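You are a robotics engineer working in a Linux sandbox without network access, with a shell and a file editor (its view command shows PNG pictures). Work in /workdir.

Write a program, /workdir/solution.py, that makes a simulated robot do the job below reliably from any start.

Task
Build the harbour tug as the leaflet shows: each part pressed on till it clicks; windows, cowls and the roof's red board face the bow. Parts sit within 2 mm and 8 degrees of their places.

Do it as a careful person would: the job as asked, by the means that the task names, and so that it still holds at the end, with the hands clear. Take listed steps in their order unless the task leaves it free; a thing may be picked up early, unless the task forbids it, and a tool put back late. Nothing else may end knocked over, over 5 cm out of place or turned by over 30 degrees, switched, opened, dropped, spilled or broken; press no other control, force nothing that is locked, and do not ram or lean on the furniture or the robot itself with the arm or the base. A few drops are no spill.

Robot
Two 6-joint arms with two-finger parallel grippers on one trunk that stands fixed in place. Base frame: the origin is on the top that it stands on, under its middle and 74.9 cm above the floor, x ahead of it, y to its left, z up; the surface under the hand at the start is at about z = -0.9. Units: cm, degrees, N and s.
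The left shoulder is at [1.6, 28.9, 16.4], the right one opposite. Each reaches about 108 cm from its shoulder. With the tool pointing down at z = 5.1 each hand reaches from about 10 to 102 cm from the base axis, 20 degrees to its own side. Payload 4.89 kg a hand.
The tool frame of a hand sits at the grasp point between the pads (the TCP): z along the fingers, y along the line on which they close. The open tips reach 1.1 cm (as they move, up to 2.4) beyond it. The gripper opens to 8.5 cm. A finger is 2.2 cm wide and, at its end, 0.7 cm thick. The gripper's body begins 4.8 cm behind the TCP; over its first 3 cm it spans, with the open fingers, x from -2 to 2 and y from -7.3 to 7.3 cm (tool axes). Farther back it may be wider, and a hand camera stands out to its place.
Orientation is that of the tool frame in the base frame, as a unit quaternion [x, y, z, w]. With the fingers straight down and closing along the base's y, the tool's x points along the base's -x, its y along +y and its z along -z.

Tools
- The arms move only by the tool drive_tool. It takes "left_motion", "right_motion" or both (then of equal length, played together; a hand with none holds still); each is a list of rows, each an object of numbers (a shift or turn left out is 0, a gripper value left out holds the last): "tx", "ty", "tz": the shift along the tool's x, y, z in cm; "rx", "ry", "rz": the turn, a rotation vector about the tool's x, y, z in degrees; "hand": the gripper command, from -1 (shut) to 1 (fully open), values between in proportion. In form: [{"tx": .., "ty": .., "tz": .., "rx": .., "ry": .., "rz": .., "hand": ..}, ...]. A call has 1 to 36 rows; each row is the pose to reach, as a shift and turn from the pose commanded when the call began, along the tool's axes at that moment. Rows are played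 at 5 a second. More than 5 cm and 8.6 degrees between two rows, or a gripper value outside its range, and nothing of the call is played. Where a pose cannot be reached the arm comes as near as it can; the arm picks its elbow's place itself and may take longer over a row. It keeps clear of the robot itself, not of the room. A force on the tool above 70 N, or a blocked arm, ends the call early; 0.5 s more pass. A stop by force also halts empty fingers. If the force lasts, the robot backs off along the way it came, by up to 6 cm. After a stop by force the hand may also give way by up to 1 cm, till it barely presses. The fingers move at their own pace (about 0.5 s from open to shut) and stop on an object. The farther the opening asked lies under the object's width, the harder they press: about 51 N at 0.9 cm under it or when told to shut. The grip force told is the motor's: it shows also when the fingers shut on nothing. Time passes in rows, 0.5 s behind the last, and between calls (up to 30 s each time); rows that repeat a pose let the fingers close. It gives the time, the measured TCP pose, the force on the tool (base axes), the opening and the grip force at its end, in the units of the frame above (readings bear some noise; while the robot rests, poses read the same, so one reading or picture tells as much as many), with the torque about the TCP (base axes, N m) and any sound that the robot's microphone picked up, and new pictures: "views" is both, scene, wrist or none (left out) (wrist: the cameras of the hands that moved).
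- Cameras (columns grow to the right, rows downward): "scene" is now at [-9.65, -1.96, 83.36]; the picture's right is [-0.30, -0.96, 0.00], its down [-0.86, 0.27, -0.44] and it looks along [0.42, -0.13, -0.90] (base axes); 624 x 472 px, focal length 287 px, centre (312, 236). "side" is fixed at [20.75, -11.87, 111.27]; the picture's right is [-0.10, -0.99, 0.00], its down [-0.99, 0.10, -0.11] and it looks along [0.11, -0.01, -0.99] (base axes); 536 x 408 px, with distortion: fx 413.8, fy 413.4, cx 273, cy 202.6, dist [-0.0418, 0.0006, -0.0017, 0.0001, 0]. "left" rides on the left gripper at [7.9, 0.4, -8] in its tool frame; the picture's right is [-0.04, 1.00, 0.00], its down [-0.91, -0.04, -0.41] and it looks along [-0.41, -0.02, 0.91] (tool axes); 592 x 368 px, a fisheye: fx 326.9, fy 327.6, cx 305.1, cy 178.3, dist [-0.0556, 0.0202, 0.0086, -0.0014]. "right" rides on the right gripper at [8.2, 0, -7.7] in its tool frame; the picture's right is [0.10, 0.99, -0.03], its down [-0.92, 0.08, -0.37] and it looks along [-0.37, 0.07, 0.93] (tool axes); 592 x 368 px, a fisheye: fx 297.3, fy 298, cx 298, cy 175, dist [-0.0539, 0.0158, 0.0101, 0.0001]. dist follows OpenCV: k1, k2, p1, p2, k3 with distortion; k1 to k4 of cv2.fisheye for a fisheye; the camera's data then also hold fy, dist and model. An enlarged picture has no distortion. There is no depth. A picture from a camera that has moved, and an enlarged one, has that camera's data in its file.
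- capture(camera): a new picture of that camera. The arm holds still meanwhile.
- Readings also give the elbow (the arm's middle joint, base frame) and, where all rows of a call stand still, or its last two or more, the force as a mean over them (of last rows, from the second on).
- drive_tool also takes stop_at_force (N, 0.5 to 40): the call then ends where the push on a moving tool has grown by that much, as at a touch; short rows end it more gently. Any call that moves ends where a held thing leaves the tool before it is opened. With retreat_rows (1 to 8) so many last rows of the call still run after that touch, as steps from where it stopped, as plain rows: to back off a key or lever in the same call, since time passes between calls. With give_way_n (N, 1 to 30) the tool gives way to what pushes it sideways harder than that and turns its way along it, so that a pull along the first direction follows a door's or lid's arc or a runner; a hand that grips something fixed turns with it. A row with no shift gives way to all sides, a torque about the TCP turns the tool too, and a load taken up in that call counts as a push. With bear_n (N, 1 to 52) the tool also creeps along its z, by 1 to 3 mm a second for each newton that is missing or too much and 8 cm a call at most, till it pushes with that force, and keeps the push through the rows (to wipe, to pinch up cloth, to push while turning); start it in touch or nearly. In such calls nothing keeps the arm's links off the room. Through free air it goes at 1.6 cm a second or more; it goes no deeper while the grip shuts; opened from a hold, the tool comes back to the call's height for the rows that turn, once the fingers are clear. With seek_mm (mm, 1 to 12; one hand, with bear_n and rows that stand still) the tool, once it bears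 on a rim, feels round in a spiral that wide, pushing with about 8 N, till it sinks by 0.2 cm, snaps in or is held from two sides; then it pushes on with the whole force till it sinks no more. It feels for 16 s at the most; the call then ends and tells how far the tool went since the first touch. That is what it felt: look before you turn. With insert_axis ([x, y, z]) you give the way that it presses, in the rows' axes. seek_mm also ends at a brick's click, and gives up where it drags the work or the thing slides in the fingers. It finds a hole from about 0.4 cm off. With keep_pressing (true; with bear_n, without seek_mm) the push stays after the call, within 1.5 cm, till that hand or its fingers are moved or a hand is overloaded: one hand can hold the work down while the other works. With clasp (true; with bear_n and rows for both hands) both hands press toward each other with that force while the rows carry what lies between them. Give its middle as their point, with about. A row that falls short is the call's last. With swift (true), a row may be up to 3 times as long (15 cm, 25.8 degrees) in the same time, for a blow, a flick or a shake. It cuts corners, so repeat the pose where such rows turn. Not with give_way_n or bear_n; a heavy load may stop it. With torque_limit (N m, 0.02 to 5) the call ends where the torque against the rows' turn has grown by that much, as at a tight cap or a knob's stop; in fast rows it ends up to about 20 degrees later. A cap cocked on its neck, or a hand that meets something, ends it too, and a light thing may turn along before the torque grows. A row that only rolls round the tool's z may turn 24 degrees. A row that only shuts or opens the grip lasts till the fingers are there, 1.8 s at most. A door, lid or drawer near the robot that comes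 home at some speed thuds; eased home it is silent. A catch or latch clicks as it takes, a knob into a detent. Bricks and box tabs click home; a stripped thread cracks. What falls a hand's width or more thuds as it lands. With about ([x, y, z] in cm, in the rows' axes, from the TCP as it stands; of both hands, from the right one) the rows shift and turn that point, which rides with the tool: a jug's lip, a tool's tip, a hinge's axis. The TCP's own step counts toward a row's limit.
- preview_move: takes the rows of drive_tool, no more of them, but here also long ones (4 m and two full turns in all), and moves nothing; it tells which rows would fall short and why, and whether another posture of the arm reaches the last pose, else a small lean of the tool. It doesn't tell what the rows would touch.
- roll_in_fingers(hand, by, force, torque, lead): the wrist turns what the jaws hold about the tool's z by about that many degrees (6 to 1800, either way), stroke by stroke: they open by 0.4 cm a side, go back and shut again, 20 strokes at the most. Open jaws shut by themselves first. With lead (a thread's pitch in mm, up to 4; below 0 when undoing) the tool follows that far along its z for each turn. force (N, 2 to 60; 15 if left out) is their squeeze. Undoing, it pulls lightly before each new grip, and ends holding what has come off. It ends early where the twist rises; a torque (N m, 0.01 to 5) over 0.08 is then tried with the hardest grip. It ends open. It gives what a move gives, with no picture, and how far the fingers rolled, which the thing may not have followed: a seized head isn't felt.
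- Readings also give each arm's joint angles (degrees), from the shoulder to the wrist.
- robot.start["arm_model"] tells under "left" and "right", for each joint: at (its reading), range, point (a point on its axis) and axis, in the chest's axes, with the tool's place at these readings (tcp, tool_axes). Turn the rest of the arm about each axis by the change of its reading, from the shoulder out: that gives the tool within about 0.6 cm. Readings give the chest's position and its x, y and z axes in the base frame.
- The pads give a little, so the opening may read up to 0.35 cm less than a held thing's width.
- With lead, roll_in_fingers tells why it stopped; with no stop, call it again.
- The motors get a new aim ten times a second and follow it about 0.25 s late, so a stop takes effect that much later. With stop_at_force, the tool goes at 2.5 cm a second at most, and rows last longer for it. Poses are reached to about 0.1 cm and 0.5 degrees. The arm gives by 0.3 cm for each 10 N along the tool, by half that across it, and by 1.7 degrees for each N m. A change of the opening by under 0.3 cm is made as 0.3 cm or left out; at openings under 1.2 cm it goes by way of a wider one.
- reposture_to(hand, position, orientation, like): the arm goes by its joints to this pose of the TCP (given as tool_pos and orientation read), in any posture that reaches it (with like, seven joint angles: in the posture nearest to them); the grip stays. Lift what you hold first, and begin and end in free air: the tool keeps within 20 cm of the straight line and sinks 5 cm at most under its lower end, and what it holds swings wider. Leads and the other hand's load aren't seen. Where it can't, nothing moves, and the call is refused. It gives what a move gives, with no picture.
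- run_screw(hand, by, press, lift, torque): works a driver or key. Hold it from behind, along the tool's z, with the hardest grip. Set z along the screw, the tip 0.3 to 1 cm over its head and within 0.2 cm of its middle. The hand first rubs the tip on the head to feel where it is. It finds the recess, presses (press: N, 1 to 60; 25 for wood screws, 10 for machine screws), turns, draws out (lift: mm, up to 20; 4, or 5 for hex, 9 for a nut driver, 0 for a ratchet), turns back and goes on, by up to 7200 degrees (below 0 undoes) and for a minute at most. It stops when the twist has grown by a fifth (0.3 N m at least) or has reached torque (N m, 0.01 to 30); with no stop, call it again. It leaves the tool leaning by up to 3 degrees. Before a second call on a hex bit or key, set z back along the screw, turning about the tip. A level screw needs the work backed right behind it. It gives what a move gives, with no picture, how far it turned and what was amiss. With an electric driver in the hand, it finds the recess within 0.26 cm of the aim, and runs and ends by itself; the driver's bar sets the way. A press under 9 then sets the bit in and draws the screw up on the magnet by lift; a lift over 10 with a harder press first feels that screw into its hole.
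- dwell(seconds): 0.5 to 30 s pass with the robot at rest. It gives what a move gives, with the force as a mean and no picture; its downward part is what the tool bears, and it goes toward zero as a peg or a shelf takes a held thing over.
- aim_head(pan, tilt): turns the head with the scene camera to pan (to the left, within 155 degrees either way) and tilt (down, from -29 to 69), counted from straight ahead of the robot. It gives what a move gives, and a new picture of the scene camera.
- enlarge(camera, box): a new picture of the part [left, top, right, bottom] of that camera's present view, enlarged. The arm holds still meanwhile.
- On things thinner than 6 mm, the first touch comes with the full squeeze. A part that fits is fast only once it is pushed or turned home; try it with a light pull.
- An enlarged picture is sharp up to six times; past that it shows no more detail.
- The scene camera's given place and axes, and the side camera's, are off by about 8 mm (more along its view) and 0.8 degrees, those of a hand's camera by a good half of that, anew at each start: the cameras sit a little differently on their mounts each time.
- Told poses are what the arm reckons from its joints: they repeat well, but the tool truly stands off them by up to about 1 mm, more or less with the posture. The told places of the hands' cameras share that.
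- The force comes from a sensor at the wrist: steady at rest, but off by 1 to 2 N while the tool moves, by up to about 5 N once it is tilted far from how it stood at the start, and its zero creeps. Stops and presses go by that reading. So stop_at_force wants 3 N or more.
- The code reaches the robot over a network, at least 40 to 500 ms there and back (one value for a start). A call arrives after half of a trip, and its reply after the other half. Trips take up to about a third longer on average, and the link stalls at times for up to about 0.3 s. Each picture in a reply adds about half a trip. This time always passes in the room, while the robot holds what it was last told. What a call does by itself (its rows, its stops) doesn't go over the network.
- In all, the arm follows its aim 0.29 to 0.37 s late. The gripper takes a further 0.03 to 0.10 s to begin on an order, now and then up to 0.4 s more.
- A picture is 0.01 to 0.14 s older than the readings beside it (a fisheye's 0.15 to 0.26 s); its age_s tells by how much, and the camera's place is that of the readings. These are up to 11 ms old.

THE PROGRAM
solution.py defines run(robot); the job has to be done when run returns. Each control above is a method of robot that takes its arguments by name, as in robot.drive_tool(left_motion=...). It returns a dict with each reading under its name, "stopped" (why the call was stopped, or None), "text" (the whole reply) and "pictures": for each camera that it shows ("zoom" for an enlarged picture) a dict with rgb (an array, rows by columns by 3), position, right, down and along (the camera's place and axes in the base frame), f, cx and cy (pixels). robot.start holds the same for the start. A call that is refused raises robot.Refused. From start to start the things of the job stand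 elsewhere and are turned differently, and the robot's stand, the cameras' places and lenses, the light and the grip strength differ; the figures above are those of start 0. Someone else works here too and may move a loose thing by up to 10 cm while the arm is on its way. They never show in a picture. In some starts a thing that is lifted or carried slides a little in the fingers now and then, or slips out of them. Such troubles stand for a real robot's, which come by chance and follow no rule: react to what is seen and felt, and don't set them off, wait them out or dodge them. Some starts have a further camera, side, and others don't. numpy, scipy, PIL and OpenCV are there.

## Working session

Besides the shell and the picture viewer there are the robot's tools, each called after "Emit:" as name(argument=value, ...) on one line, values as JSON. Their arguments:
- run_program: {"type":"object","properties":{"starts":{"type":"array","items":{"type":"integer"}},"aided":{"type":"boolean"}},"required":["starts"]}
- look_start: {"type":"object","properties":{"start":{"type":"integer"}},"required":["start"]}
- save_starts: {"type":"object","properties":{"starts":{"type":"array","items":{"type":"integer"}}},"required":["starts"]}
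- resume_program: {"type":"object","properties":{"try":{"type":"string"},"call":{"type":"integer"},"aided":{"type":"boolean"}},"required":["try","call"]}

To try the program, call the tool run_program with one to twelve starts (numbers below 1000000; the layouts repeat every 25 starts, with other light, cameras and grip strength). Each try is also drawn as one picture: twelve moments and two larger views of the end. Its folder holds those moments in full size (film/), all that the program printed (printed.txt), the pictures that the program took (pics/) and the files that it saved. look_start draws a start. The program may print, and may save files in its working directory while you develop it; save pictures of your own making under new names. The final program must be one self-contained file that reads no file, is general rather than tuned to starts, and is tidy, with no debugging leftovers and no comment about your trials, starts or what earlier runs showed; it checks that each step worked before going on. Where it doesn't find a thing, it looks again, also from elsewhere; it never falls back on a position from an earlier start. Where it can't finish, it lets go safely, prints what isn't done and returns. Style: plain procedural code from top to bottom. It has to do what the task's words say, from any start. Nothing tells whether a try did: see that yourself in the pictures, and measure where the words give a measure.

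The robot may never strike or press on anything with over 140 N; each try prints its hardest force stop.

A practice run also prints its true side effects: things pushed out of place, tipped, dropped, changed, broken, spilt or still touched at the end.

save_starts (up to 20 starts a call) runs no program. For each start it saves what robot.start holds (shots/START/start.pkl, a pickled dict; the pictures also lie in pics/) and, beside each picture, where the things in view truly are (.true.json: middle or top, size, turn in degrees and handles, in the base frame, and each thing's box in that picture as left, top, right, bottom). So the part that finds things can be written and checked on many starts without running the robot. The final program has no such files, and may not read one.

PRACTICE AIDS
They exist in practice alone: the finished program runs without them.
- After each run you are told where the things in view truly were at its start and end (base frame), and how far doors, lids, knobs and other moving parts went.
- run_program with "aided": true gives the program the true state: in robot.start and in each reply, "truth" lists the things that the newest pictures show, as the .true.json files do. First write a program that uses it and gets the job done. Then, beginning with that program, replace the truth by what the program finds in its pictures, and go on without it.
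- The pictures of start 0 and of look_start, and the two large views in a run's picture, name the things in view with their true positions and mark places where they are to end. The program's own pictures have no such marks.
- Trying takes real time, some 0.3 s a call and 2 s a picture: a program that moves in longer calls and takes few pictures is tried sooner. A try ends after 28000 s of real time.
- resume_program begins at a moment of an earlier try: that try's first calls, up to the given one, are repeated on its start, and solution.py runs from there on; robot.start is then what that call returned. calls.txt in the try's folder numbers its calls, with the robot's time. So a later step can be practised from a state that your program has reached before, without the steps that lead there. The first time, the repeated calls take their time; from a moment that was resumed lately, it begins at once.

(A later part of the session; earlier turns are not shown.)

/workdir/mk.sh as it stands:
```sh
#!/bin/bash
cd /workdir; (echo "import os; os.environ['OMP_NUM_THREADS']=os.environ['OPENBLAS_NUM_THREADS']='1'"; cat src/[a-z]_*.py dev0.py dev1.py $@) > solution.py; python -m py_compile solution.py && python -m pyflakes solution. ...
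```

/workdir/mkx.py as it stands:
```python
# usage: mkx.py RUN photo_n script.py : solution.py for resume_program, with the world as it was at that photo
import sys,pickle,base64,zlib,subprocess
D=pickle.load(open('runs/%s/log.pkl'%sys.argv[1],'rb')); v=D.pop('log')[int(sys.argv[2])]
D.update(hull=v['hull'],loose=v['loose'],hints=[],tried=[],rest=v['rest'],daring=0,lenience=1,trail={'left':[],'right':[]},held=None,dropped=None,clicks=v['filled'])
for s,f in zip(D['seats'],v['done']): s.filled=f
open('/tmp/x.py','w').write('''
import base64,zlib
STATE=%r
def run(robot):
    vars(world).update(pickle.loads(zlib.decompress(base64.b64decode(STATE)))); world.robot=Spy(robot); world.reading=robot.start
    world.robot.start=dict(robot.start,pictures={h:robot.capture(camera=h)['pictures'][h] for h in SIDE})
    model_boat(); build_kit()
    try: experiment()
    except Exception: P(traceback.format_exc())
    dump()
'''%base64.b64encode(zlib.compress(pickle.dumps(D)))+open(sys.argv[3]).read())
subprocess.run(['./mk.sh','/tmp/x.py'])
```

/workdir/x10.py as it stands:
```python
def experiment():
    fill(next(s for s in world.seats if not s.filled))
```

```bash
cd /workdir && export OMP_NUM_THREADS=1; grep "PLAN\|TROUBLE\|INSPECT\|drag\|heard\|Error" runs/046_start176/out.txt | cut -c1-200; python mkx.py 043_start171 138 x10.py
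```

```text
INSPECT windlass [ 18.81 -45.65   0.27] -> [('windlass', array([ 18.84, -45.67,   0.3 ]), np.float64(0.82), 0.77)]
PLAN fit none windlass [ 18.84 -45.67   0.3 ] [ 0.97  0.   -0.24]
PLAN detour none windlass [ 18.84 -45.67   0.3 ] [ 0.97  0.   -0.24]
!! TROUBLE PLAN drag windlass [ 18.84 -45.67   0.3 ] 0 ('right', array([ 19.88, -44.63,   3.55]), 52, array([ 3.86, -1.04,  0.  ]))
 #7 665.9 travel<drag_clear<relay r 1 [25.68, -40.0, 8.77] F [1.1, 0.7, -1.0] w 0.0
 #9 668.3 travel<travel<drag_clear r 8 [19.88, -44.61, 5.55] F [0.4, 1.9, -0.7] w 0.0
 #10 671.8 approach<drag_clear<relay r 16 [19.91, -44.63, 3.28] F [0.2, 1.5, 0.3] w 0.0 stopped in row 15 (right hand): FORCE
 #11 675.9 drag_clear<relay<fill r 17 [23.72, -45.64, 2.85] F [0.0, 1.8, -0.4] w 0.0
 #12 677.4 slide<drag_clear<relay r 4 [23.76, -45.66, 5.54] F [0.4, 1.6, -1.0] w 0.0
INSPECT windlass [ 21.16 -46.3    0.3 ] -> [('windlass', array([ 19.59, -45.53,   0.3 ]), np.float64(0.86), 0.71)]
PLAN fit none windlass [ 19.59 -45.53   0.3 ] [-0.97 -0.   -0.24]
PLAN detour none windlass [ 19.59 -45.53   0.3 ] [-0.97 -0.   -0.24]
!! TROUBLE PLAN drag windlass [ 19.59 -45.53   0.3 ] 0 ('right', array([ 19.86, -45.31,   4.15]), 32, array([4., 0., 0.]))
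 #18 697.9 travel<drag_clear<relay r 1 [21.59, -35.21, 5.53] F [0.2, 3.5, -0.7] w 0.0
 #20 703.1 travel<travel<drag_clear r 21 [24.47, -39.27, 8.28] F [0.0, 1.2, 0.5] w 0.0
 #21 706.2 travel<travel<drag_clear r 12 [19.83, -45.33, 6.23] F [0.3, 1.4, 0.0] w 0.0
 #22 710.0 approach<drag_clear<relay r 16 [19.9, -45.31, 3.91] F [-0.4, 0.9, 3.7] w 0.0
 #23 711.5 slide<drag_clear<relay r 4 [19.86, -45.29, 6.06] F [0.6, 0.7, -0.5] w 0.0
INSPECT windlass [ 21.99 -45.53   0.3 ] -> [('windlass', array([ 19.63, -45.53,   0.31]), np.float64(0.79), 0.74)]
PLAN fit none windlass [ 19.63 -45.53   0.31] [-0.98 -0.01 -0.21]
PLAN detour none windlass [ 19.63 -45.53   0.31] [-0.98 -0.01 -0.21]
!! TROUBLE PLAN drag windlass [ 19.63 -45.53   0.31] 0 ('right', array([ 20.23, -44.93,   4.02]), 43, array([ 3.86, -1.04,  0.  ]))
 #31 739.5 travel<drag_clear<relay r 1 [28.87, -39.83, 8.79] F [0.7, 0.1, -0.5] w 0.0
 #33 744.3 travel<travel<drag_clear r 20 [23.63, -43.14, 7.08] F [0.9, 0.8, 0.1] w 0.0
 #34 747.8 travel<travel<drag_clear r 14 [20.26, -44.92, 6.01] F [1.1, 1.3, -0.2] w 0.0
 #35 751.4 approach<drag_clear<relay r 16 [20.21, -44.97, 3.83] F [0.4, 1.0, 0.6] w 0.0 stopped in row 15 (right hand): FORCE
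 #36 755.3 drag_clear<relay<fill r 16 [24.09, -45.97, 2.96] F [0.5, 1.0, -0.2] w 0.0
 #37 757.0 slide<drag_clear<relay r 5 [24.08, -45.96, 6.05] F [0.3, 1.7, -0.9] w 0.0
INSPECT windlass [ 21.95 -46.15   0.31] -> [('windlass', array([ 19.13, -46.16,   0.33]), np.float64(0.8), 0.74)]
PLAN fit none windlass [ 19.13 -46.16   0.33] [ 0.98  0.   -0.21]
PLAN detour none windlass [ 19.13 -46.16   0.33] [ 0.98  0.   -0.21]
!! TROUBLE PLAN drag windlass [ 19.13 -46.16   0.33] 0 ('right', array([ 19.94, -45.36,   3.76]), 43, array([ 3.86, -1.04,  0.  ]))
 #44 783.0 travel<drag_clear<relay r 1 [24.7, -39.68, 10.43] F [-0.2, 2.5, 0.2] w 0.0
 #46 787.8 travel<travel<drag_clear r 20 [19.99, -45.33, 5.7] F [0.6, 1.8, -0.5] w 0.0
 #47 791.6 approach<drag_clear<relay r 16 [19.96, -45.42, 3.48] F [0.4, 0.9, 0.5] w 0.0 stopped in row 16 (right hand): FORCE
 #48 795.5 drag_clear<relay<fill r 16 [23.84, -46.43, 2.86] F [0.5, 1.7, -0.2] w 0.0
 #49 796.9 slide<drag_clear<relay r 4 [23.84, -46.41, 5.74] F [0.4, 1.2, -1.6] w 0.0
INSPECT windlass [ 21.45 -46.78   0.33] -> [('windlass', array([ 19.49, -46.39,   0.26]), np.float64(0.77), 0.76)]
PLAN fit none windlass [ 19.49 -46.39   0.26] [-0.98 -0.   -0.22]
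PLAN detour none windlass [ 19.49 -46.39   0.26] [-0.98 -0.   -0.22]
PLAN detour none windlass [ 19.49 -46.39   0.26] [-0.98 -0.   -0.22]
PLAN detour none windlass [ 19.49 -46.39   0.26] [-0.98 -0.   -0.22]
PLAN detour none windlass [ 19.49 -46.39   0.26] [-0.98 -0.   -0.22]
PLAN detour windlass [ 19.49 -46.39   0.26] up [-0.98 -0.   -0.22] r 58/51 c3.0 play 1.8 slant 0.8 w 3.33 from [ 19.82 -46.52   2.27] to [ 35.87 -33.17   3.36]
!! TROUBLE pick_up something is in the way of grasping the windlass
INSPECT windlass [ 19.49 -46.39   0.26] -> [('windlass', array([ 19.51, -46.39,   0.29]), np.float64(0.78), 0.78)]
PLAN fit none windlass [ 19.51 -46.39   0.29] [ 0.98  0.   -0.22]
PLAN detour none windlass [ 19.51 -46.39   0.29] [ 0.98  0.   -0.22]
PLAN detour none windlass [ 19.51 -46.39   0.29] [ 0.98  0.   -0.22]
PLAN detour windlass [ 19.51 -46.39   0.29] up [ 0.98  0.   -0.22] l 53/57 c11.4 play 1.8 slant 0.8 w 3.33 from [ 19.88 -46.77   2.64] to [ 42.71 -21.48   4.75]
!! TROUBLE pick_up something is in the way of grasping the windlass
INSPECT windlass [ 19.51 -46.39   0.29] -> [('windlass', array([ 19.52, -46.4 ,   0.29]), np.float64(0.8), 0.67)]
PLAN fit none windlass [ 19.52 -46.4    0.29] [ 0.98  0.   -0.21]
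PLAN detour none windlass [ 19.52 -46.4    0.29] [ 0.98  0.   -0.21]
PLAN detour none windlass [ 19.52 -46.4    0.29] [ 0.98  0.   -0.21]
PLAN detour none windlass [ 19.52 -46.4    0.29] [ 0.98  0.   -0.21]
PLAN detour none windlass [ 19.52 -46.4    0.29] [ 0.98  0.   -0.21]
PLAN detour windlass [ 19.52 -46.4    0.29] up [ 0.98  0.   -0.21] r 60/66 c9.8 play 1.8 slant 0.0 w 3.33 from [ 19.88 -46.69   2.49] to [ 36.23 -33.17   3.56]
!! TROUBLE pick_up something is in the way of grasping the windlass
INSPECT windlass [ 19.52 -46.4    0.29] -> [('windlass', array([ 19.52, -46.38,   0.29]), np.float64(0.82), 0.78)]
PLAN fit none windlass [ 19.52 -46.38   0.29] [ 0.98  0.   -0.22]
PLAN detour none windlass [ 19.52 -46.38   0.29] [ 0.98  0.   -0.22]
PLAN detour none windlass [ 19.52 -46.38   0.29] [ 0.98  0.   -0.22]
PLAN detour none windlass [ 19.52 -46.38   0.29] [ 0.98  0.   -0.22]
PLAN detour none windlass [ 19.52 -46.38   0.29] [ 0.98  0.   -0.22]
PLAN detour windlass [ 19.52 -46.38   0.29] up [ 0.98  0.   -0.22] r 60/64 c9.9 play 1.8 slant 0.0 w 3.33 from [ 19.96 -46.45   2.28] to [ 36.1  -32.86   4.35]
!! TROUBLE pick_up something is in the way of grasping the windlass
INSPECT windlass [ 19.52 -46.38   0.29] -> [('windlass', array([ 19.52, -46.38,   0.24]), np.float64(0.81), 0.78)]
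PLAN fit none windlass [ 19.52 -46.38   0.24] [ 0.98  0.   -0.22]
PLAN detour none windlass [ 19.52 -46.38   0.24] [ 0.98  0.   -0.22]
PLAN detour none windlass [ 19.52 -46.38   0.24] [ 0.98  0.   -0.22]
PLAN detour windlass [ 19.52 -46.38   0.24] up [ 0.98  0.   -0.22] l 53/57 c14.6 play 1.8 slant 0.8 w 3.33 from [ 19.88 -46.76   2.59] to [ 42.71 -21.48   4.75]
!! TROUBLE pick_up something is in the way of grasping the windlass
INSPECT windlass [ 19.52 -46.38   0.24] -> [('windlass', array([ 19.55, -46.38,   0.31]), np.float64(0.8), 0.74)]
PLAN fit none windlass [ 19.55 -46.38   0.31] [-0.98 -0.   -0.21]
PLAN detour none windlass [ 19.55 -46.38   0.31] [-0.98 -0.   -0.21]
PLAN detour none windlass [ 19.55 -46.38   0.31] [-0.98 -0.   -0.21]
PLAN detour none windlass [ 19.55 -46.38   0.31] [-0.98 -0.   -0.21]
PLAN detour none windlass [ 19.55 -46.38   0.31] [-0.98 -0.   -0.21]
PLAN detour windlass [ 19.55 -46.38   0.31] up [-0.98 -0.   -0.21] r 53/59 c10.4 play 1.8 slant 0.0 w 3.33 from [ 19.94 -46.58   2.43] to [ 36.06 -32.91   3.47]
!! TROUBLE pick_up something is in the way of grasping the windlass
INSPECT windlass [ 19.55 -46.38   0.31] -> [('windlass', array([ 19.49, -46.39,   0.26]), np.float64(0.85), 0.78)]
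PLAN fit none windlass [ 19.49 -46.39   0.26] [ 0.98 -0.   -0.22]
PLAN detour none windlass [ 19.49 -46.39   0.26] [ 0.98 -0.   -0.22]
PLAN detour none windlass [ 19.49 -46.39   0.26] [ 0.98 -0.   -0.22]
PLAN detour none windlass [ 19.49 -46.39   0.26] [ 0.98 -0.   -0.22]
PLAN detour none windlass [ 19.49 -46.39   0.26] [ 0.98 -0.   -0.22]
PLAN detour windlass [ 19.49 -46.39   0.26] up [ 0.98 -0.   -0.22] r 60/65 c15.8 play 1.8 slant 0.0 w 3.33 from [ 19.83 -46.74   2.42] to [ 11.1  -13.73   3.65]
!! TROUBLE pick_up something is in the way of grasping the windlass
INSPECT windlass [ 19.49 -46.39   0.26] -> [('windlass', array([ 19.49, -46.38,   0.27]), np.float64(0.78), 0.77)]
PLAN fit none windlass [ 19.49 -46.38   0.27] [ 0.98 -0.01 -0.22]
PLAN detour none windlass [ 19.49 -46.38   0.27] [ 0.98 -0.01 -0.22]
PLAN detour none windlass [ 19.49 -46.38   0.27] [ 0.98 -0.01 -0.22]
PLAN detour none windlass [ 19.49 -46.38   0.27] [ 0.98 -0.01 -0.22]
PLAN detour none windlass [ 19.49 -46.38   0.27] [ 0.98 -0.01 -0.22]
PLAN detour windlass [ 19.49 -46.38   0.27] up [ 0.98 -0.01 -0.22] r 58/51 c12.5 play 1.8 slant 0.8 w 3.33 from [ 19.85 -46.63   2.58] to [ 35.84 -33.39   3.65]
!! TROUBLE pick_up something is in the way of grasping the windlass
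INSPECT windlass [ 19.49 -46.38   0.27] -> [('windlass', array([ 19.5 , -46.39,   0.26]), np.float64(0.81), 0.78)]
PLAN fit none windlass [ 19.5  -46.39   0.26] [ 0.98 -0.   -0.21]
PLAN detour none windlass [ 19.5  -46.39   0.26] [ 0.98 -0.   -0.21]
PLAN detour none windlass [ 19.5  -46.39   0.26] [ 0.98 -0.   -0.21]
PLAN detour none windlass [ 19.5  -46.39   0.26] [ 0.98 -0.   -0.21]
PLAN detour none windlass [ 19.5  -46.39   0.26] [ 0.98 -0.   -0.21]
PLAN detour windlass [ 19.5  -46.39   0.26] up [ 0.98 -0.   -0.21] l 53/59 c12.9 play 1.8 slant 0.8 w 3.33 from [ 19.79 -46.88   2.51] to [12.61 14.22  2.75]
!! TROUBLE pick_up something is in the way of grasping the windlass
INSPECT windlass [ 19.5  -46.39   0.26] -> [('windlass', array([ 19.52, -46.39,   0.28]), np.float64(0.81), 0.71)]
PLAN fit none windlass [ 19.52 -46.39   0.28] [ 0.98  0.01 -0.21]
PLAN detour none windlass [ 19.52 -46.39   0.28] [ 0.98  0.01 -0.21]
PLAN detour none windlass [ 19.52 -46.39   0.28] [ 0.98  0.01 -0.21]
PLAN detour none windlass [ 19.52 -46.39   0.28] [ 0.98  0.01 -0.21]
PLAN detour none windlass [ 19.52 -46.39   0.28] [ 0.98  0.01 -0.21]
PLAN detour windlass [ 19.52 -46.39   0.28] up [ 0.98  0.01 -0.21] l 51/37v c2.5 play 1.8 slant 0.8 w 3.33 from [ 20.17 -45.29   1.91] to [12.61 12.56  2.04]
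!! TROUBLE pick_up something is in the way of grasping the windlass
INSPECT windlass [ 19.52 -46.39   0.28] -> [('windlass', array([ 19.55, -46.36,   0.25]), np.float64(0.67), 0.72)]
PLAN fit none windlass [ 19.55 -46.36   0.25] [-0.98 -0.01 -0.21]
PLAN detour none windlass [ 19.55 -46.36   0.25] [-0.98 -0.01 -0.21]
PLAN detour none windlass [ 19.55 -46.36   0.25] [-0.98 -0.01 -0.21]
PLAN detour none windlass [ 19.55 -46.36   0.25] [-0.98 -0.01 -0.21]
PLAN detour none windlass [ 19.55 -46.36   0.25] [-0.98 -0.01 -0.21]
PLAN detour windlass [ 19.55 -46.36   0.25] up [-0.98 -0.01 -0.21] l 51/37v c4.9 play 1.8 slant 0.8 w 3.33 from [ 20.2  -45.27   1.89] to [10.99 14.18  2.04]
!! TROUBLE pick_up something is in the way of grasping the windlass
INSPECT windlass [ 19.55 -46.36   0.25] -> [('windlass', array([ 19.5 , -46.4 ,   0.28]), np.float64(0.81), 0.72)]
PLAN fit none windlass [ 19.5  -46.4    0.28] [ 0.98  0.01 -0.21]
PLAN detour none windlass [ 19.5  -46.4    0.28] [ 0.98  0.01 -0.21]
PLAN detour none windlass [ 19.5  -46.4    0.28] [ 0.98  0.01 -0.21]
PLAN detour none windlass [ 19.5  -46.4    0.28] [ 0.98  0.01 -0.21]
PLAN detour none windlass [ 19.5  -46.4    0.28] [ 0.98  0.01 -0.21]
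PLAN detour windlass [ 19.5  -46.4    0.28] up [ 0.98  0.01 -0.21] l 51/37v c5.3 play 1.8 slant 0.8 w 3.33 from [ 20.14 -45.3    1.91] to [ 36.06 -31.55   2.94]
!! TROUBLE pick_up something is in the way of grasping the windlass
INSPECT windlass [ 19.5  -46.4    0.28] -> [('windlass', array([ 19.52, -46.37,   0.31]), np.float64(0.78), 0.7)]
PLAN fit none windlass [ 19.52 -46.37   0.31] [ 0.98  0.   -0.22]
PLAN detour none windlass [ 19.52 -46.37   0.31] [ 0.98  0.   -0.22]
PLAN detour none windlass [ 19.52 -46.37   0.31] [ 0.98  0.   -0.22]
PLAN detour none windlass [ 19.52 -46.37   0.31] [ 0.98  0.   -0.22]
PLAN detour none windlass [ 19.52 -46.37   0.31] [ 0.98  0.   -0.22]
PLAN detour windlass [ 19.52 -46.37   0.31] up [ 0.98  0.   -0.22] r 58/51 c13.1 play 1.8 slant 0.8 w 3.33 from [ 19.86 -46.51   2.32] to [ 42.57 -21.38   3.36]
!! TROUBLE pick_up something is in the way of grasping the windlass
INSPECT windlass [ 19.52 -46.37   0.31] -> [('windlass', array([ 19.49, -46.39,   0.24]), np.float64(0.8), 0.78)]
PLAN fit none windlass [ 19.49 -46.39   0.24] [ 0.98  0.   -0.22]
PLAN detour none windlass [ 19.49 -46.39   0.24] [ 0.98  0.   -0.22]
PLAN detour none windlass [ 19.49 -46.39   0.24] [ 0.98  0.   -0.22]
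PLAN detour none windlass [ 19.49 -46.39   0.24] [ 0.98  0.   -0.22]
PLAN detour none windlass [ 19.49 -46.39   0.24] [ 0.98  0.   -0.22]
PLAN detour windlass [ 19.49 -46.39   0.24] up [ 0.98  0.   -0.22] r 60/64 c17.5 play 1.8 slant 0.0 w 3.33 from [ 19.96 -46.41   2.26] to [ 42.76 -21.14   4.38]
!! TROUBLE pick_up something is in the way of grasping the windlass
INSPECT windlass [ 19.49 -46.39   0.24] -> [('windlass', array([ 19.5 , -46.36,   0.3 ]), np.float64(0.84), 0.78)]
PLAN fit none windlass [ 19.5  -46.36   0.3 ] [ 0.98  0.   -0.21]
PLAN detour none windlass [ 19.5  -46.36   0.3 ] [ 0.98  0.   -0.21]
PLAN detour none windlass [ 19.5  -46.36   0.3 ] [ 0.98  0.   -0.21]
PLAN detour none windlass [ 19.5  -46.36   0.3 ] [ 0.98  0.   -0.21]
PLAN detour none windlass [ 19.5  -46.36   0.3 ] [ 0.98  0.   -0.21]
PLAN detour windlass [ 19.5  -46.36   0.3 ] up [ 0.98  0.   -0.21] l 51/37v c8.6 play 1.8 slant 0.8 w 3.33 from [ 20.15 -45.26   1.93] to [12.61 12.56  2.04]
!! TROUBLE pick_up something is in the way of grasping the windlass
INSPECT windlass [ 19.5  -46.36   0.3 ] -> [('windlass', array([ 19.53, -46.4 ,   0.33]), np.float64(0.78), 0.7)]
PLAN fit none windlass [ 19.53 -46.4    0.33] [ 0.98  0.   -0.22]
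PLAN detour none windlass [ 19.53 -46.4    0.33] [ 0.98  0.   -0.22]
PLAN detour none windlass [ 19.53 -46.4    0.33] [ 0.98  0.   -0.22]
PLAN detour none windlass [ 19.53 -46.4    0.33] [ 0.98  0.   -0.22]
PLAN detour none windlass [ 19.53 -46.4    0.33] [ 0.98  0.   -0.22]
PLAN detour windlass [ 19.53 -46.4    0.33] up [ 0.98  0.   -0.22] l 52/37v c8.4 play 1.8 slant 0.8 w 3.33 from [ 20.17 -45.3    1.96] to [ 37.2  -32.02   2.94]
!! TROUBLE pick_up something is in the way of grasping the windlass
INSPECT windlass [ 19.53 -46.4    0.33] -> [('windlass', array([ 19.53, -46.39,   0.26]), np.float64(0.8), 0.72)]
PLAN fit none windlass [ 19.53 -46.39   0.26] [-0.98 -0.01 -0.21]
PLAN detour none windlass [ 19.53 -46.39   0.26] [-0.98 -0.01 -0.21]
PLAN detour none windlass [ 19.53 -46.39   0.26] [-0.98 -0.01 -0.21]
PLAN detour none windlass [ 19.53 -46.39   0.26] [-0.98 -0.01 -0.21]
PLAN detour none windlass [ 19.53 -46.39   0.26] [-0.98 -0.01 -0.21]
PLAN detour windlass [ 19.53 -46.39   0.26] up [-0.98 -0.01 -0.21] l 51/37v c10.3 play 1.8 slant 0.8 w 3.33 from [ 20.17 -45.3    1.89] to [ 37.68 -33.17   2.94]
!! TROUBLE pick_up something is in the way of grasping the windlass
INSPECT windlass [ 19.53 -46.39   0.26] -> [('windlass', array([ 19.53, -46.37,   0.31]), np.float64(0.81), 0.73)]
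PLAN fit none windlass [ 19.53 -46.37   0.31] [-0.98 -0.01 -0.21]
PLAN detour none windlass [ 19.53 -46.37   0.31] [-0.98 -0.01 -0.21]
PLAN detour none windlass [ 19.53 -46.37   0.31] [-0.98 -0.01 -0.21]
PLAN detour none windlass [ 19.53 -46.37   0.31] [-0.98 -0.01 -0.21]
PLAN detour none windlass [ 19.53 -46.37   0.31] [-0.98 -0.01 -0.21]
PLAN detour windlass [ 19.53 -46.37   0.31] up [-0.98 -0.01 -0.21] l 52/37v c13.9 play 1.8 slant 0.8 w 3.33 from [ 20.18 -45.27   1.94] to [10.99 14.18  2.04]
!! TROUBLE pick_up something is in the way of grasping the windlass
INSPECT windlass [ 19.53 -46.37   0.31] -> [('windlass', array([ 19.53, -46.4 ,   0.28]), np.float64(0.79), 0.74)]
PLAN fit none windlass [ 19.53 -46.4    0.28] [-0.98 -0.01 -0.21]
PLAN detour none windlass [ 19.53 -46.4    0.28] [-0.98 -0.01 -0.21]
PLAN detour none windlass [ 19.53 -46.4    0.28] [-0.98 -0.01 -0.21]
PLAN detour windlass [ 19.53 -46.4    0.28] up [-0.98 -0.01 -0.21] l 53/57 c51.6 play 1.8 slant 0.8 w 3.33 from [ 19.87 -46.78   2.63] to [ 11.09 -13.75   3.86]
!! TROUBLE pick_up something is in the way of grasping the windlass
INSPECT windlass [ 19.53 -46.4    0.28] -> [('windlass', array([ 19.53, -46.38,   0.3 ]), np.float64(0.77), 0.73)]
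PLAN fit none windlass [ 19.53 -46.38   0.3 ] [-0.98 -0.01 -0.21]
PLAN detour none windlass [ 19.53 -46.38   0.3 ] [-0.98 -0.01 -0.21]
PLAN detour none windlass [ 19.53 -46.38   0.3 ] [-0.98 -0.01 -0.21]
PLAN detour none windlass [ 19.53 -46.38   0.3 ] [-0.98 -0.01 -0.21]
PLAN detour none windlass [ 19.53 -46.38   0.3 ] [-0.98 -0.01 -0.21]
PLAN detour windlass [ 19.53 -46.38   0.3 ] up [-0.98 -0.01 -0.21] l 52/37v c17.1 play 1.8 slant 0.8 w 3.33 from [ 20.18 -45.28   1.93] to [12.61 12.56  2.04]
!! TROUBLE pick_up something is in the way of grasping the windlass
```

Emit:
resume_program(try="043_start171", call=610)

```text
start 171: the program ran to its end; ended at 1746 s after 159 calls; force stops 0; side effects: none; picture: runs/047_start171/film.png
truly, at the start (base frame, cm): deckhouse middle [45.7, 4.9, 1.4], turned 81.0 degrees; towing winch middle [27.2, 32.1, 1.3], turned 67.0 degrees; engine hatch middle [48.2, -8.8, 0.7], turned -18.0 degrees; lifeboat middle [67.3, 34.0, 0.1], turned 130.0 degrees; anchor windlass middle [46.1, -24.1, 0.7], turned 53.0 degrees; wheelhouse middle [18.9, -7.8, 0.6], turned -1.0 degrees; wheelhouse roof middle [47.8, -39.1, 0.3], turned -67.0 degrees; signal mast middle [35.7, 41.9, 0.3], turned -12.0 degrees; roof beacon middle [43.8, -14.9, 0.5], turned 123.0 degrees; smokestack middle [43.7, 17.8, 1.2], turned -152.0 degrees; smokestack crown middle [31.0, 53.6, -0.4], turned -118.0 degrees; bollard middle [49.4, 52.6, -0.3], turned -16.0 degrees; bollard middle [18.4, 40.7, -0.3], turned 166.0 degrees; bollard middle [36.0, -21.4, 0.5], turned -60.0 degrees; life raft middle [19.6, 26.4, -0.3], turned 70.0 degrees; life raft middle [19.7, -23.7, -0.3], turned 87.0 degrees
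truly, at the end (base frame, cm): deckhouse middle [30.6, 4.0, 5.3], turned -91.0 degrees; towing winch middle [30.9, 13.5, 5.2], turned 89.0 degrees; engine hatch middle [31.0, 17.7, 4.6], turned -91.0 degrees; lifeboat middle [31.0, 17.7, 6.0], turned 89.0 degrees; anchor windlass middle [30.4, -5.6, 4.9], turned -91.0 degrees; wheelhouse middle [18.9, -7.8, 0.6], turned -1.0 degrees; wheelhouse roof middle [47.8, -39.1, 0.3], turned -67.0 degrees; signal mast middle [35.7, 41.9, 0.3], turned -12.0 degrees; roof beacon middle [43.8, -14.9, 0.5], turned 123.0 degrees; smokestack middle [43.7, 17.8, 1.2], turned -152.0 degrees; smokestack crown middle [31.0, 53.6, -0.4], turned -118.0 degrees; bollard middle [29.3, 21.4, 4.8], turned 170.0 degrees; bollard middle [32.8, 21.3, 4.8], turned 111.0 degrees; bollard middle [30.3, -9.0, 4.8], turned -112.0 degrees; life raft middle [34.9, 8.1, 4.8], turned 89.0 degrees; life raft middle [26.6, 8.3, 4.8], turned -91.0 degrees
Trying again: the arm has no free way.
Trying again: the arm has no free way.
Trying again: the arm has no free way.
Trying again: the arm has no free way.
Trying again: there is no way to grasp the green light.
Trying again: there is no way to grasp the green light.
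```

```bash
cd /workdir && export OMP_NUM_THREADS=1; grep "PLAN\|TROUBLE\|INSPECT\|drag\|heard\|Error\|PREV" runs/047_start171/out.txt | cut -c1-200 | uniq -c
```

```text
      1 INSPECT green light [ 14.18 -39.12  -0.38] -> []
      1 INSPECT green light [ 14.   -39.13  -0.48] -> []
      1 INSPECT green light [ 13.97 -39.    -0.45] -> [('green light', array([ 14.2 , -39.08,  -0.31]), np.float64(0.77), 0.28)]
      1 PLAN fit none green light [ 14.2  -39.08  -0.31] [0.99 0.1  0.02]
      1 PLAN detour none green light [ 14.2  -39.08  -0.31] [0.99 0.1  0.02]
      1 !! TROUBLE PLAN drag green light [ 14.2  -39.08  -0.31] 1.7 ('right', array([ 16.04, -37.85,   2.32]), 52, array([2.83, 2.83, 0.  ]))
      1  #25 1374.8 travel<drag_clear<relay r 1 [13.47, -28.55, 4.13] F [3.9, 1.4, -0.9] w 0.0
      4  PREVIEW right hand would fall short: row 14, 15, 16, 17, 18, 19, 20 (row 14: the arm would meet the robot's body; short by 0.4 cm and 6.0 degrees; no clear posture reaches the last pose from here)
      1 !! TROUBLE drag_clear the arm has no free way
      1 INSPECT green light [ 14.2  -39.08  -0.31] -> [('green light', array([ 14.19, -39.08,  -0.31]), np.float64(0.75), 0.3)]
      1 PLAN fit none green light [ 14.19 -39.08  -0.31] [0.98 0.17 0.04]
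      1 PLAN detour none green light [ 14.19 -39.08  -0.31] [0.98 0.17 0.04]
      1 !! TROUBLE PLAN drag green light [ 14.19 -39.08  -0.31] 1.7 ('right', array([ 16.21, -38.59,   2.33]), 52, array([4., 0., 0.]))
      1  #35 1388.3 travel<drag_clear<relay r 1 [22.13, -33.98, 6.27] F [0.7, 1.4, 0.2] w 0.0
      4  PREVIEW right hand would fall short: row 7, 8 (row 7: the arm would meet the robot's body; short by 0.6 cm and 3.0 degrees; no clear posture reaches the last pose from here)
      1 !! TROUBLE drag_clear the arm has no free way
      1 INSPECT green light [ 14.19 -39.08  -0.31] -> []
      1 INSPECT green light [ 13.99 -39.09  -0.51] -> []
      1 INSPECT green light [ 13.99 -39.2   -0.54] -> [('green light', array([ 14.2 , -39.1 ,  -0.33]), np.float64(0.75), 0.29)]
      1 PLAN fit none green light [ 14.2  -39.1   -0.33] [0.99 0.16 0.01]
      1 PLAN detour none green light [ 14.2  -39.1   -0.33] [0.99 0.16 0.01]
      1 !! TROUBLE PLAN drag green light [ 14.2  -39.1   -0.33] 1.7 ('right', array([ 16.11, -37.81,   2.28]), 52, array([2.83, 2.83, 0.  ]))
      1  #64 1426.0 travel<drag_clear<relay r 1 [13.61, -28.63, 4.03] F [4.0, 1.4, -1.1] w 0.0
      4  PREVIEW right hand would fall short: row 11, 12 (row 11: the arm would meet the robot's body; short by 0.7 cm and 6.0 degrees; no clear posture reaches the last pose from here; it does with the tool 
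      1 !! TROUBLE drag_clear the arm has no free way
      1 INSPECT green light [ 14.2  -39.1   -0.33] -> []
      1 INSPECT green light [ 14.2  -39.2   -0.46] -> []
      1 INSPECT green light [ 14.16 -39.13  -0.44] -> [('green light', array([ 14.2 , -39.06,  -0.3 ]), np.float64(0.76), 0.28)]
      1 PLAN fit none green light [ 14.2  -39.06  -0.3 ] [0.99 0.16 0.03]
      1 PLAN detour none green light [ 14.2  -39.06  -0.3 ] [0.99 0.16 0.03]
      1 !! TROUBLE PLAN drag green light [ 14.2  -39.06  -0.3 ] 1.7 ('right', array([ 16.34, -38.28,   2.33]), 52, array([2.83, 2.83, 0.  ]))
      1  #89 1460.4 travel<drag_clear<relay r 1 [13.69, -28.53, 4.1] F [4.5, 0.8, -0.7] w 0.0
      4  PREVIEW right hand would fall short: row 11, 12 (row 11: the arm would meet the robot's body; short by 0.4 cm and 4.0 degrees; no clear posture reaches the last pose from here)
      1 !! TROUBLE drag_clear the arm has no free way
      1 INSPECT green light [ 14.2  -39.06  -0.3 ] -> [('green light', array([ 14.21, -39.03,  -0.25]), np.float64(0.72), 0.26)]
      1 PLAN fit none green light [ 14.21 -39.03  -0.25] [0.99 0.16 0.04]
     33 PLAN detour none green light [ 14.21 -39.03  -0.25] [0.99 0.16 0.04]
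      1 !! TROUBLE relay there is no way to grasp the green light
      1 INSPECT green light [ 14.21 -39.03  -0.25] -> []
      1 INSPECT green light [ 14.17 -39.15  -0.47] -> []
      1 INSPECT green light [ 14.02 -39.11  -0.47] -> []
      1 INSPECT green light [ 13.98 -39.2   -0.41] -> [('green light', array([ 14.19, -39.08,  -0.31]), np.float64(0.75), 0.31)]
      1 PLAN fit none green light [ 14.19 -39.08  -0.31] [0.99 0.13 0.01]
     33 PLAN detour none green light [ 14.19 -39.08  -0.31] [0.99 0.13 0.01]
      1 !! TROUBLE relay there is no way to grasp the green light
      1 INSPECT green light [ 14.19 -39.08  -0.31] -> []
      1 INSPECT green light [ 14.19 -39.21  -0.43] -> []
      1 INSPECT green light [ 14.02 -39.14  -0.49] -> [('green light', array([ 14.19, -39.07,  -0.3 ]), np.float64(0.78), 0.29)]
      1 PLAN fit none green light [ 14.19 -39.07  -0.3 ] [0.99 0.16 0.02]
     33 PLAN detour none green light [ 14.19 -39.07  -0.3 ] [0.99 0.16 0.02]
```

```bash
cd /workdir && grep "approach<take\|PLAN detour w" runs/046_start176/out.txt | cut -c1-250 | sed 's/PLAN detour windlass.*up/ /' | head -12; grep -h "approach<take" runs/04[13]*/out.txt | grep -i "short\|body" | cut -c1-250 | head -3
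```

```text
  [-0.98 -0.   -0.22] r 58/51 c3.0 play 1.8 slant 0.8 w 3.33 from [ 19.82 -46.52   2.27] to [ 35.87 -33.17   3.36]
 #58 840.8 approach<take_hold<pick_up r 13 [20.04, -46.18, 2.77] F [0.1, 2.0, -1.0] w 5.13 right hand out of reach, approached as far as the arm can: row 9 (row 9: the arm would meet the robot's body; short by 0.3 cm and 0.0 degrees)
  [ 0.98  0.   -0.22] l 53/57 c11.4 play 1.8 slant 0.8 w 3.33 from [ 19.88 -46.77   2.64] to [ 42.71 -21.48   4.75]
 #71 894.0 approach<take_hold<pick_up l 13 [20.21, -46.47, 3.12] F [2.8, -1.0, 0.1] w 5.16 left hand out of reach, approached as far as the arm can: row 9 (row 9: the arm would meet the robot's body; short by 0.3 cm and 0.0 degrees)
  [ 0.98  0.   -0.21] r 60/66 c9.8 play 1.8 slant 0.0 w 3.33 from [ 19.88 -46.69   2.49] to [ 36.23 -33.17   3.56]
 #83 948.5 approach<take_hold<pick_up r 17 [19.85, -46.7, 4.68] F [0.6, 2.1, -0.8] w 5.13 right hand out of reach, approached as far as the arm can: row 7 (row 7: the arm would meet the robot's body; short by 0.5 cm and 0.0 degrees)
  [ 0.98  0.   -0.22] r 60/64 c9.9 play 1.8 slant 0.0 w 3.33 from [ 19.96 -46.45   2.28] to [ 36.1  -32.86   4.35]
 #96 993.5 approach<take_hold<pick_up r 17 [19.91, -46.45, 4.35] F [0.5, 2.1, -0.9] w 5.13 right hand out of reach, approached as far as the arm can: row 7 (row 7: the arm would meet the robot's body; short by 0.5 cm and 0.0 degrees)
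  [ 0.98  0.   -0.22] l 53/57 c14.6 play 1.8 slant 0.8 w 3.33 from [ 19.88 -46.76   2.59] to [ 42.71 -21.48   4.75]
 #109 1045.9 approach<take_hold<pick_up l 13 [20.16, -46.34, 3.27] F [2.8, -0.5, 0.0] w 5.16 left hand out of reach, approached as far as the arm can: row 9 (row 9: the arm would meet the robot's body; short by 0.4 cm and 0.0 degrees)
  [-0.98 -0.   -0.21] r 53/59 c10.4 play 1.8 slant 0.0 w 3.33 from [ 19.94 -46.58   2.43] to [ 36.06 -32.91   3.47]
 #121 1099.6 approach<take_hold<pick_up r 17 [20.0, -46.62, 4.35] F [0.2, 2.1, -0.8] w 5.13 right hand out of reach, approached as far as the arm can: row 8 (row 8: the arm would meet the robot's body; short by 0.7 cm and 0.0 degrees)
```

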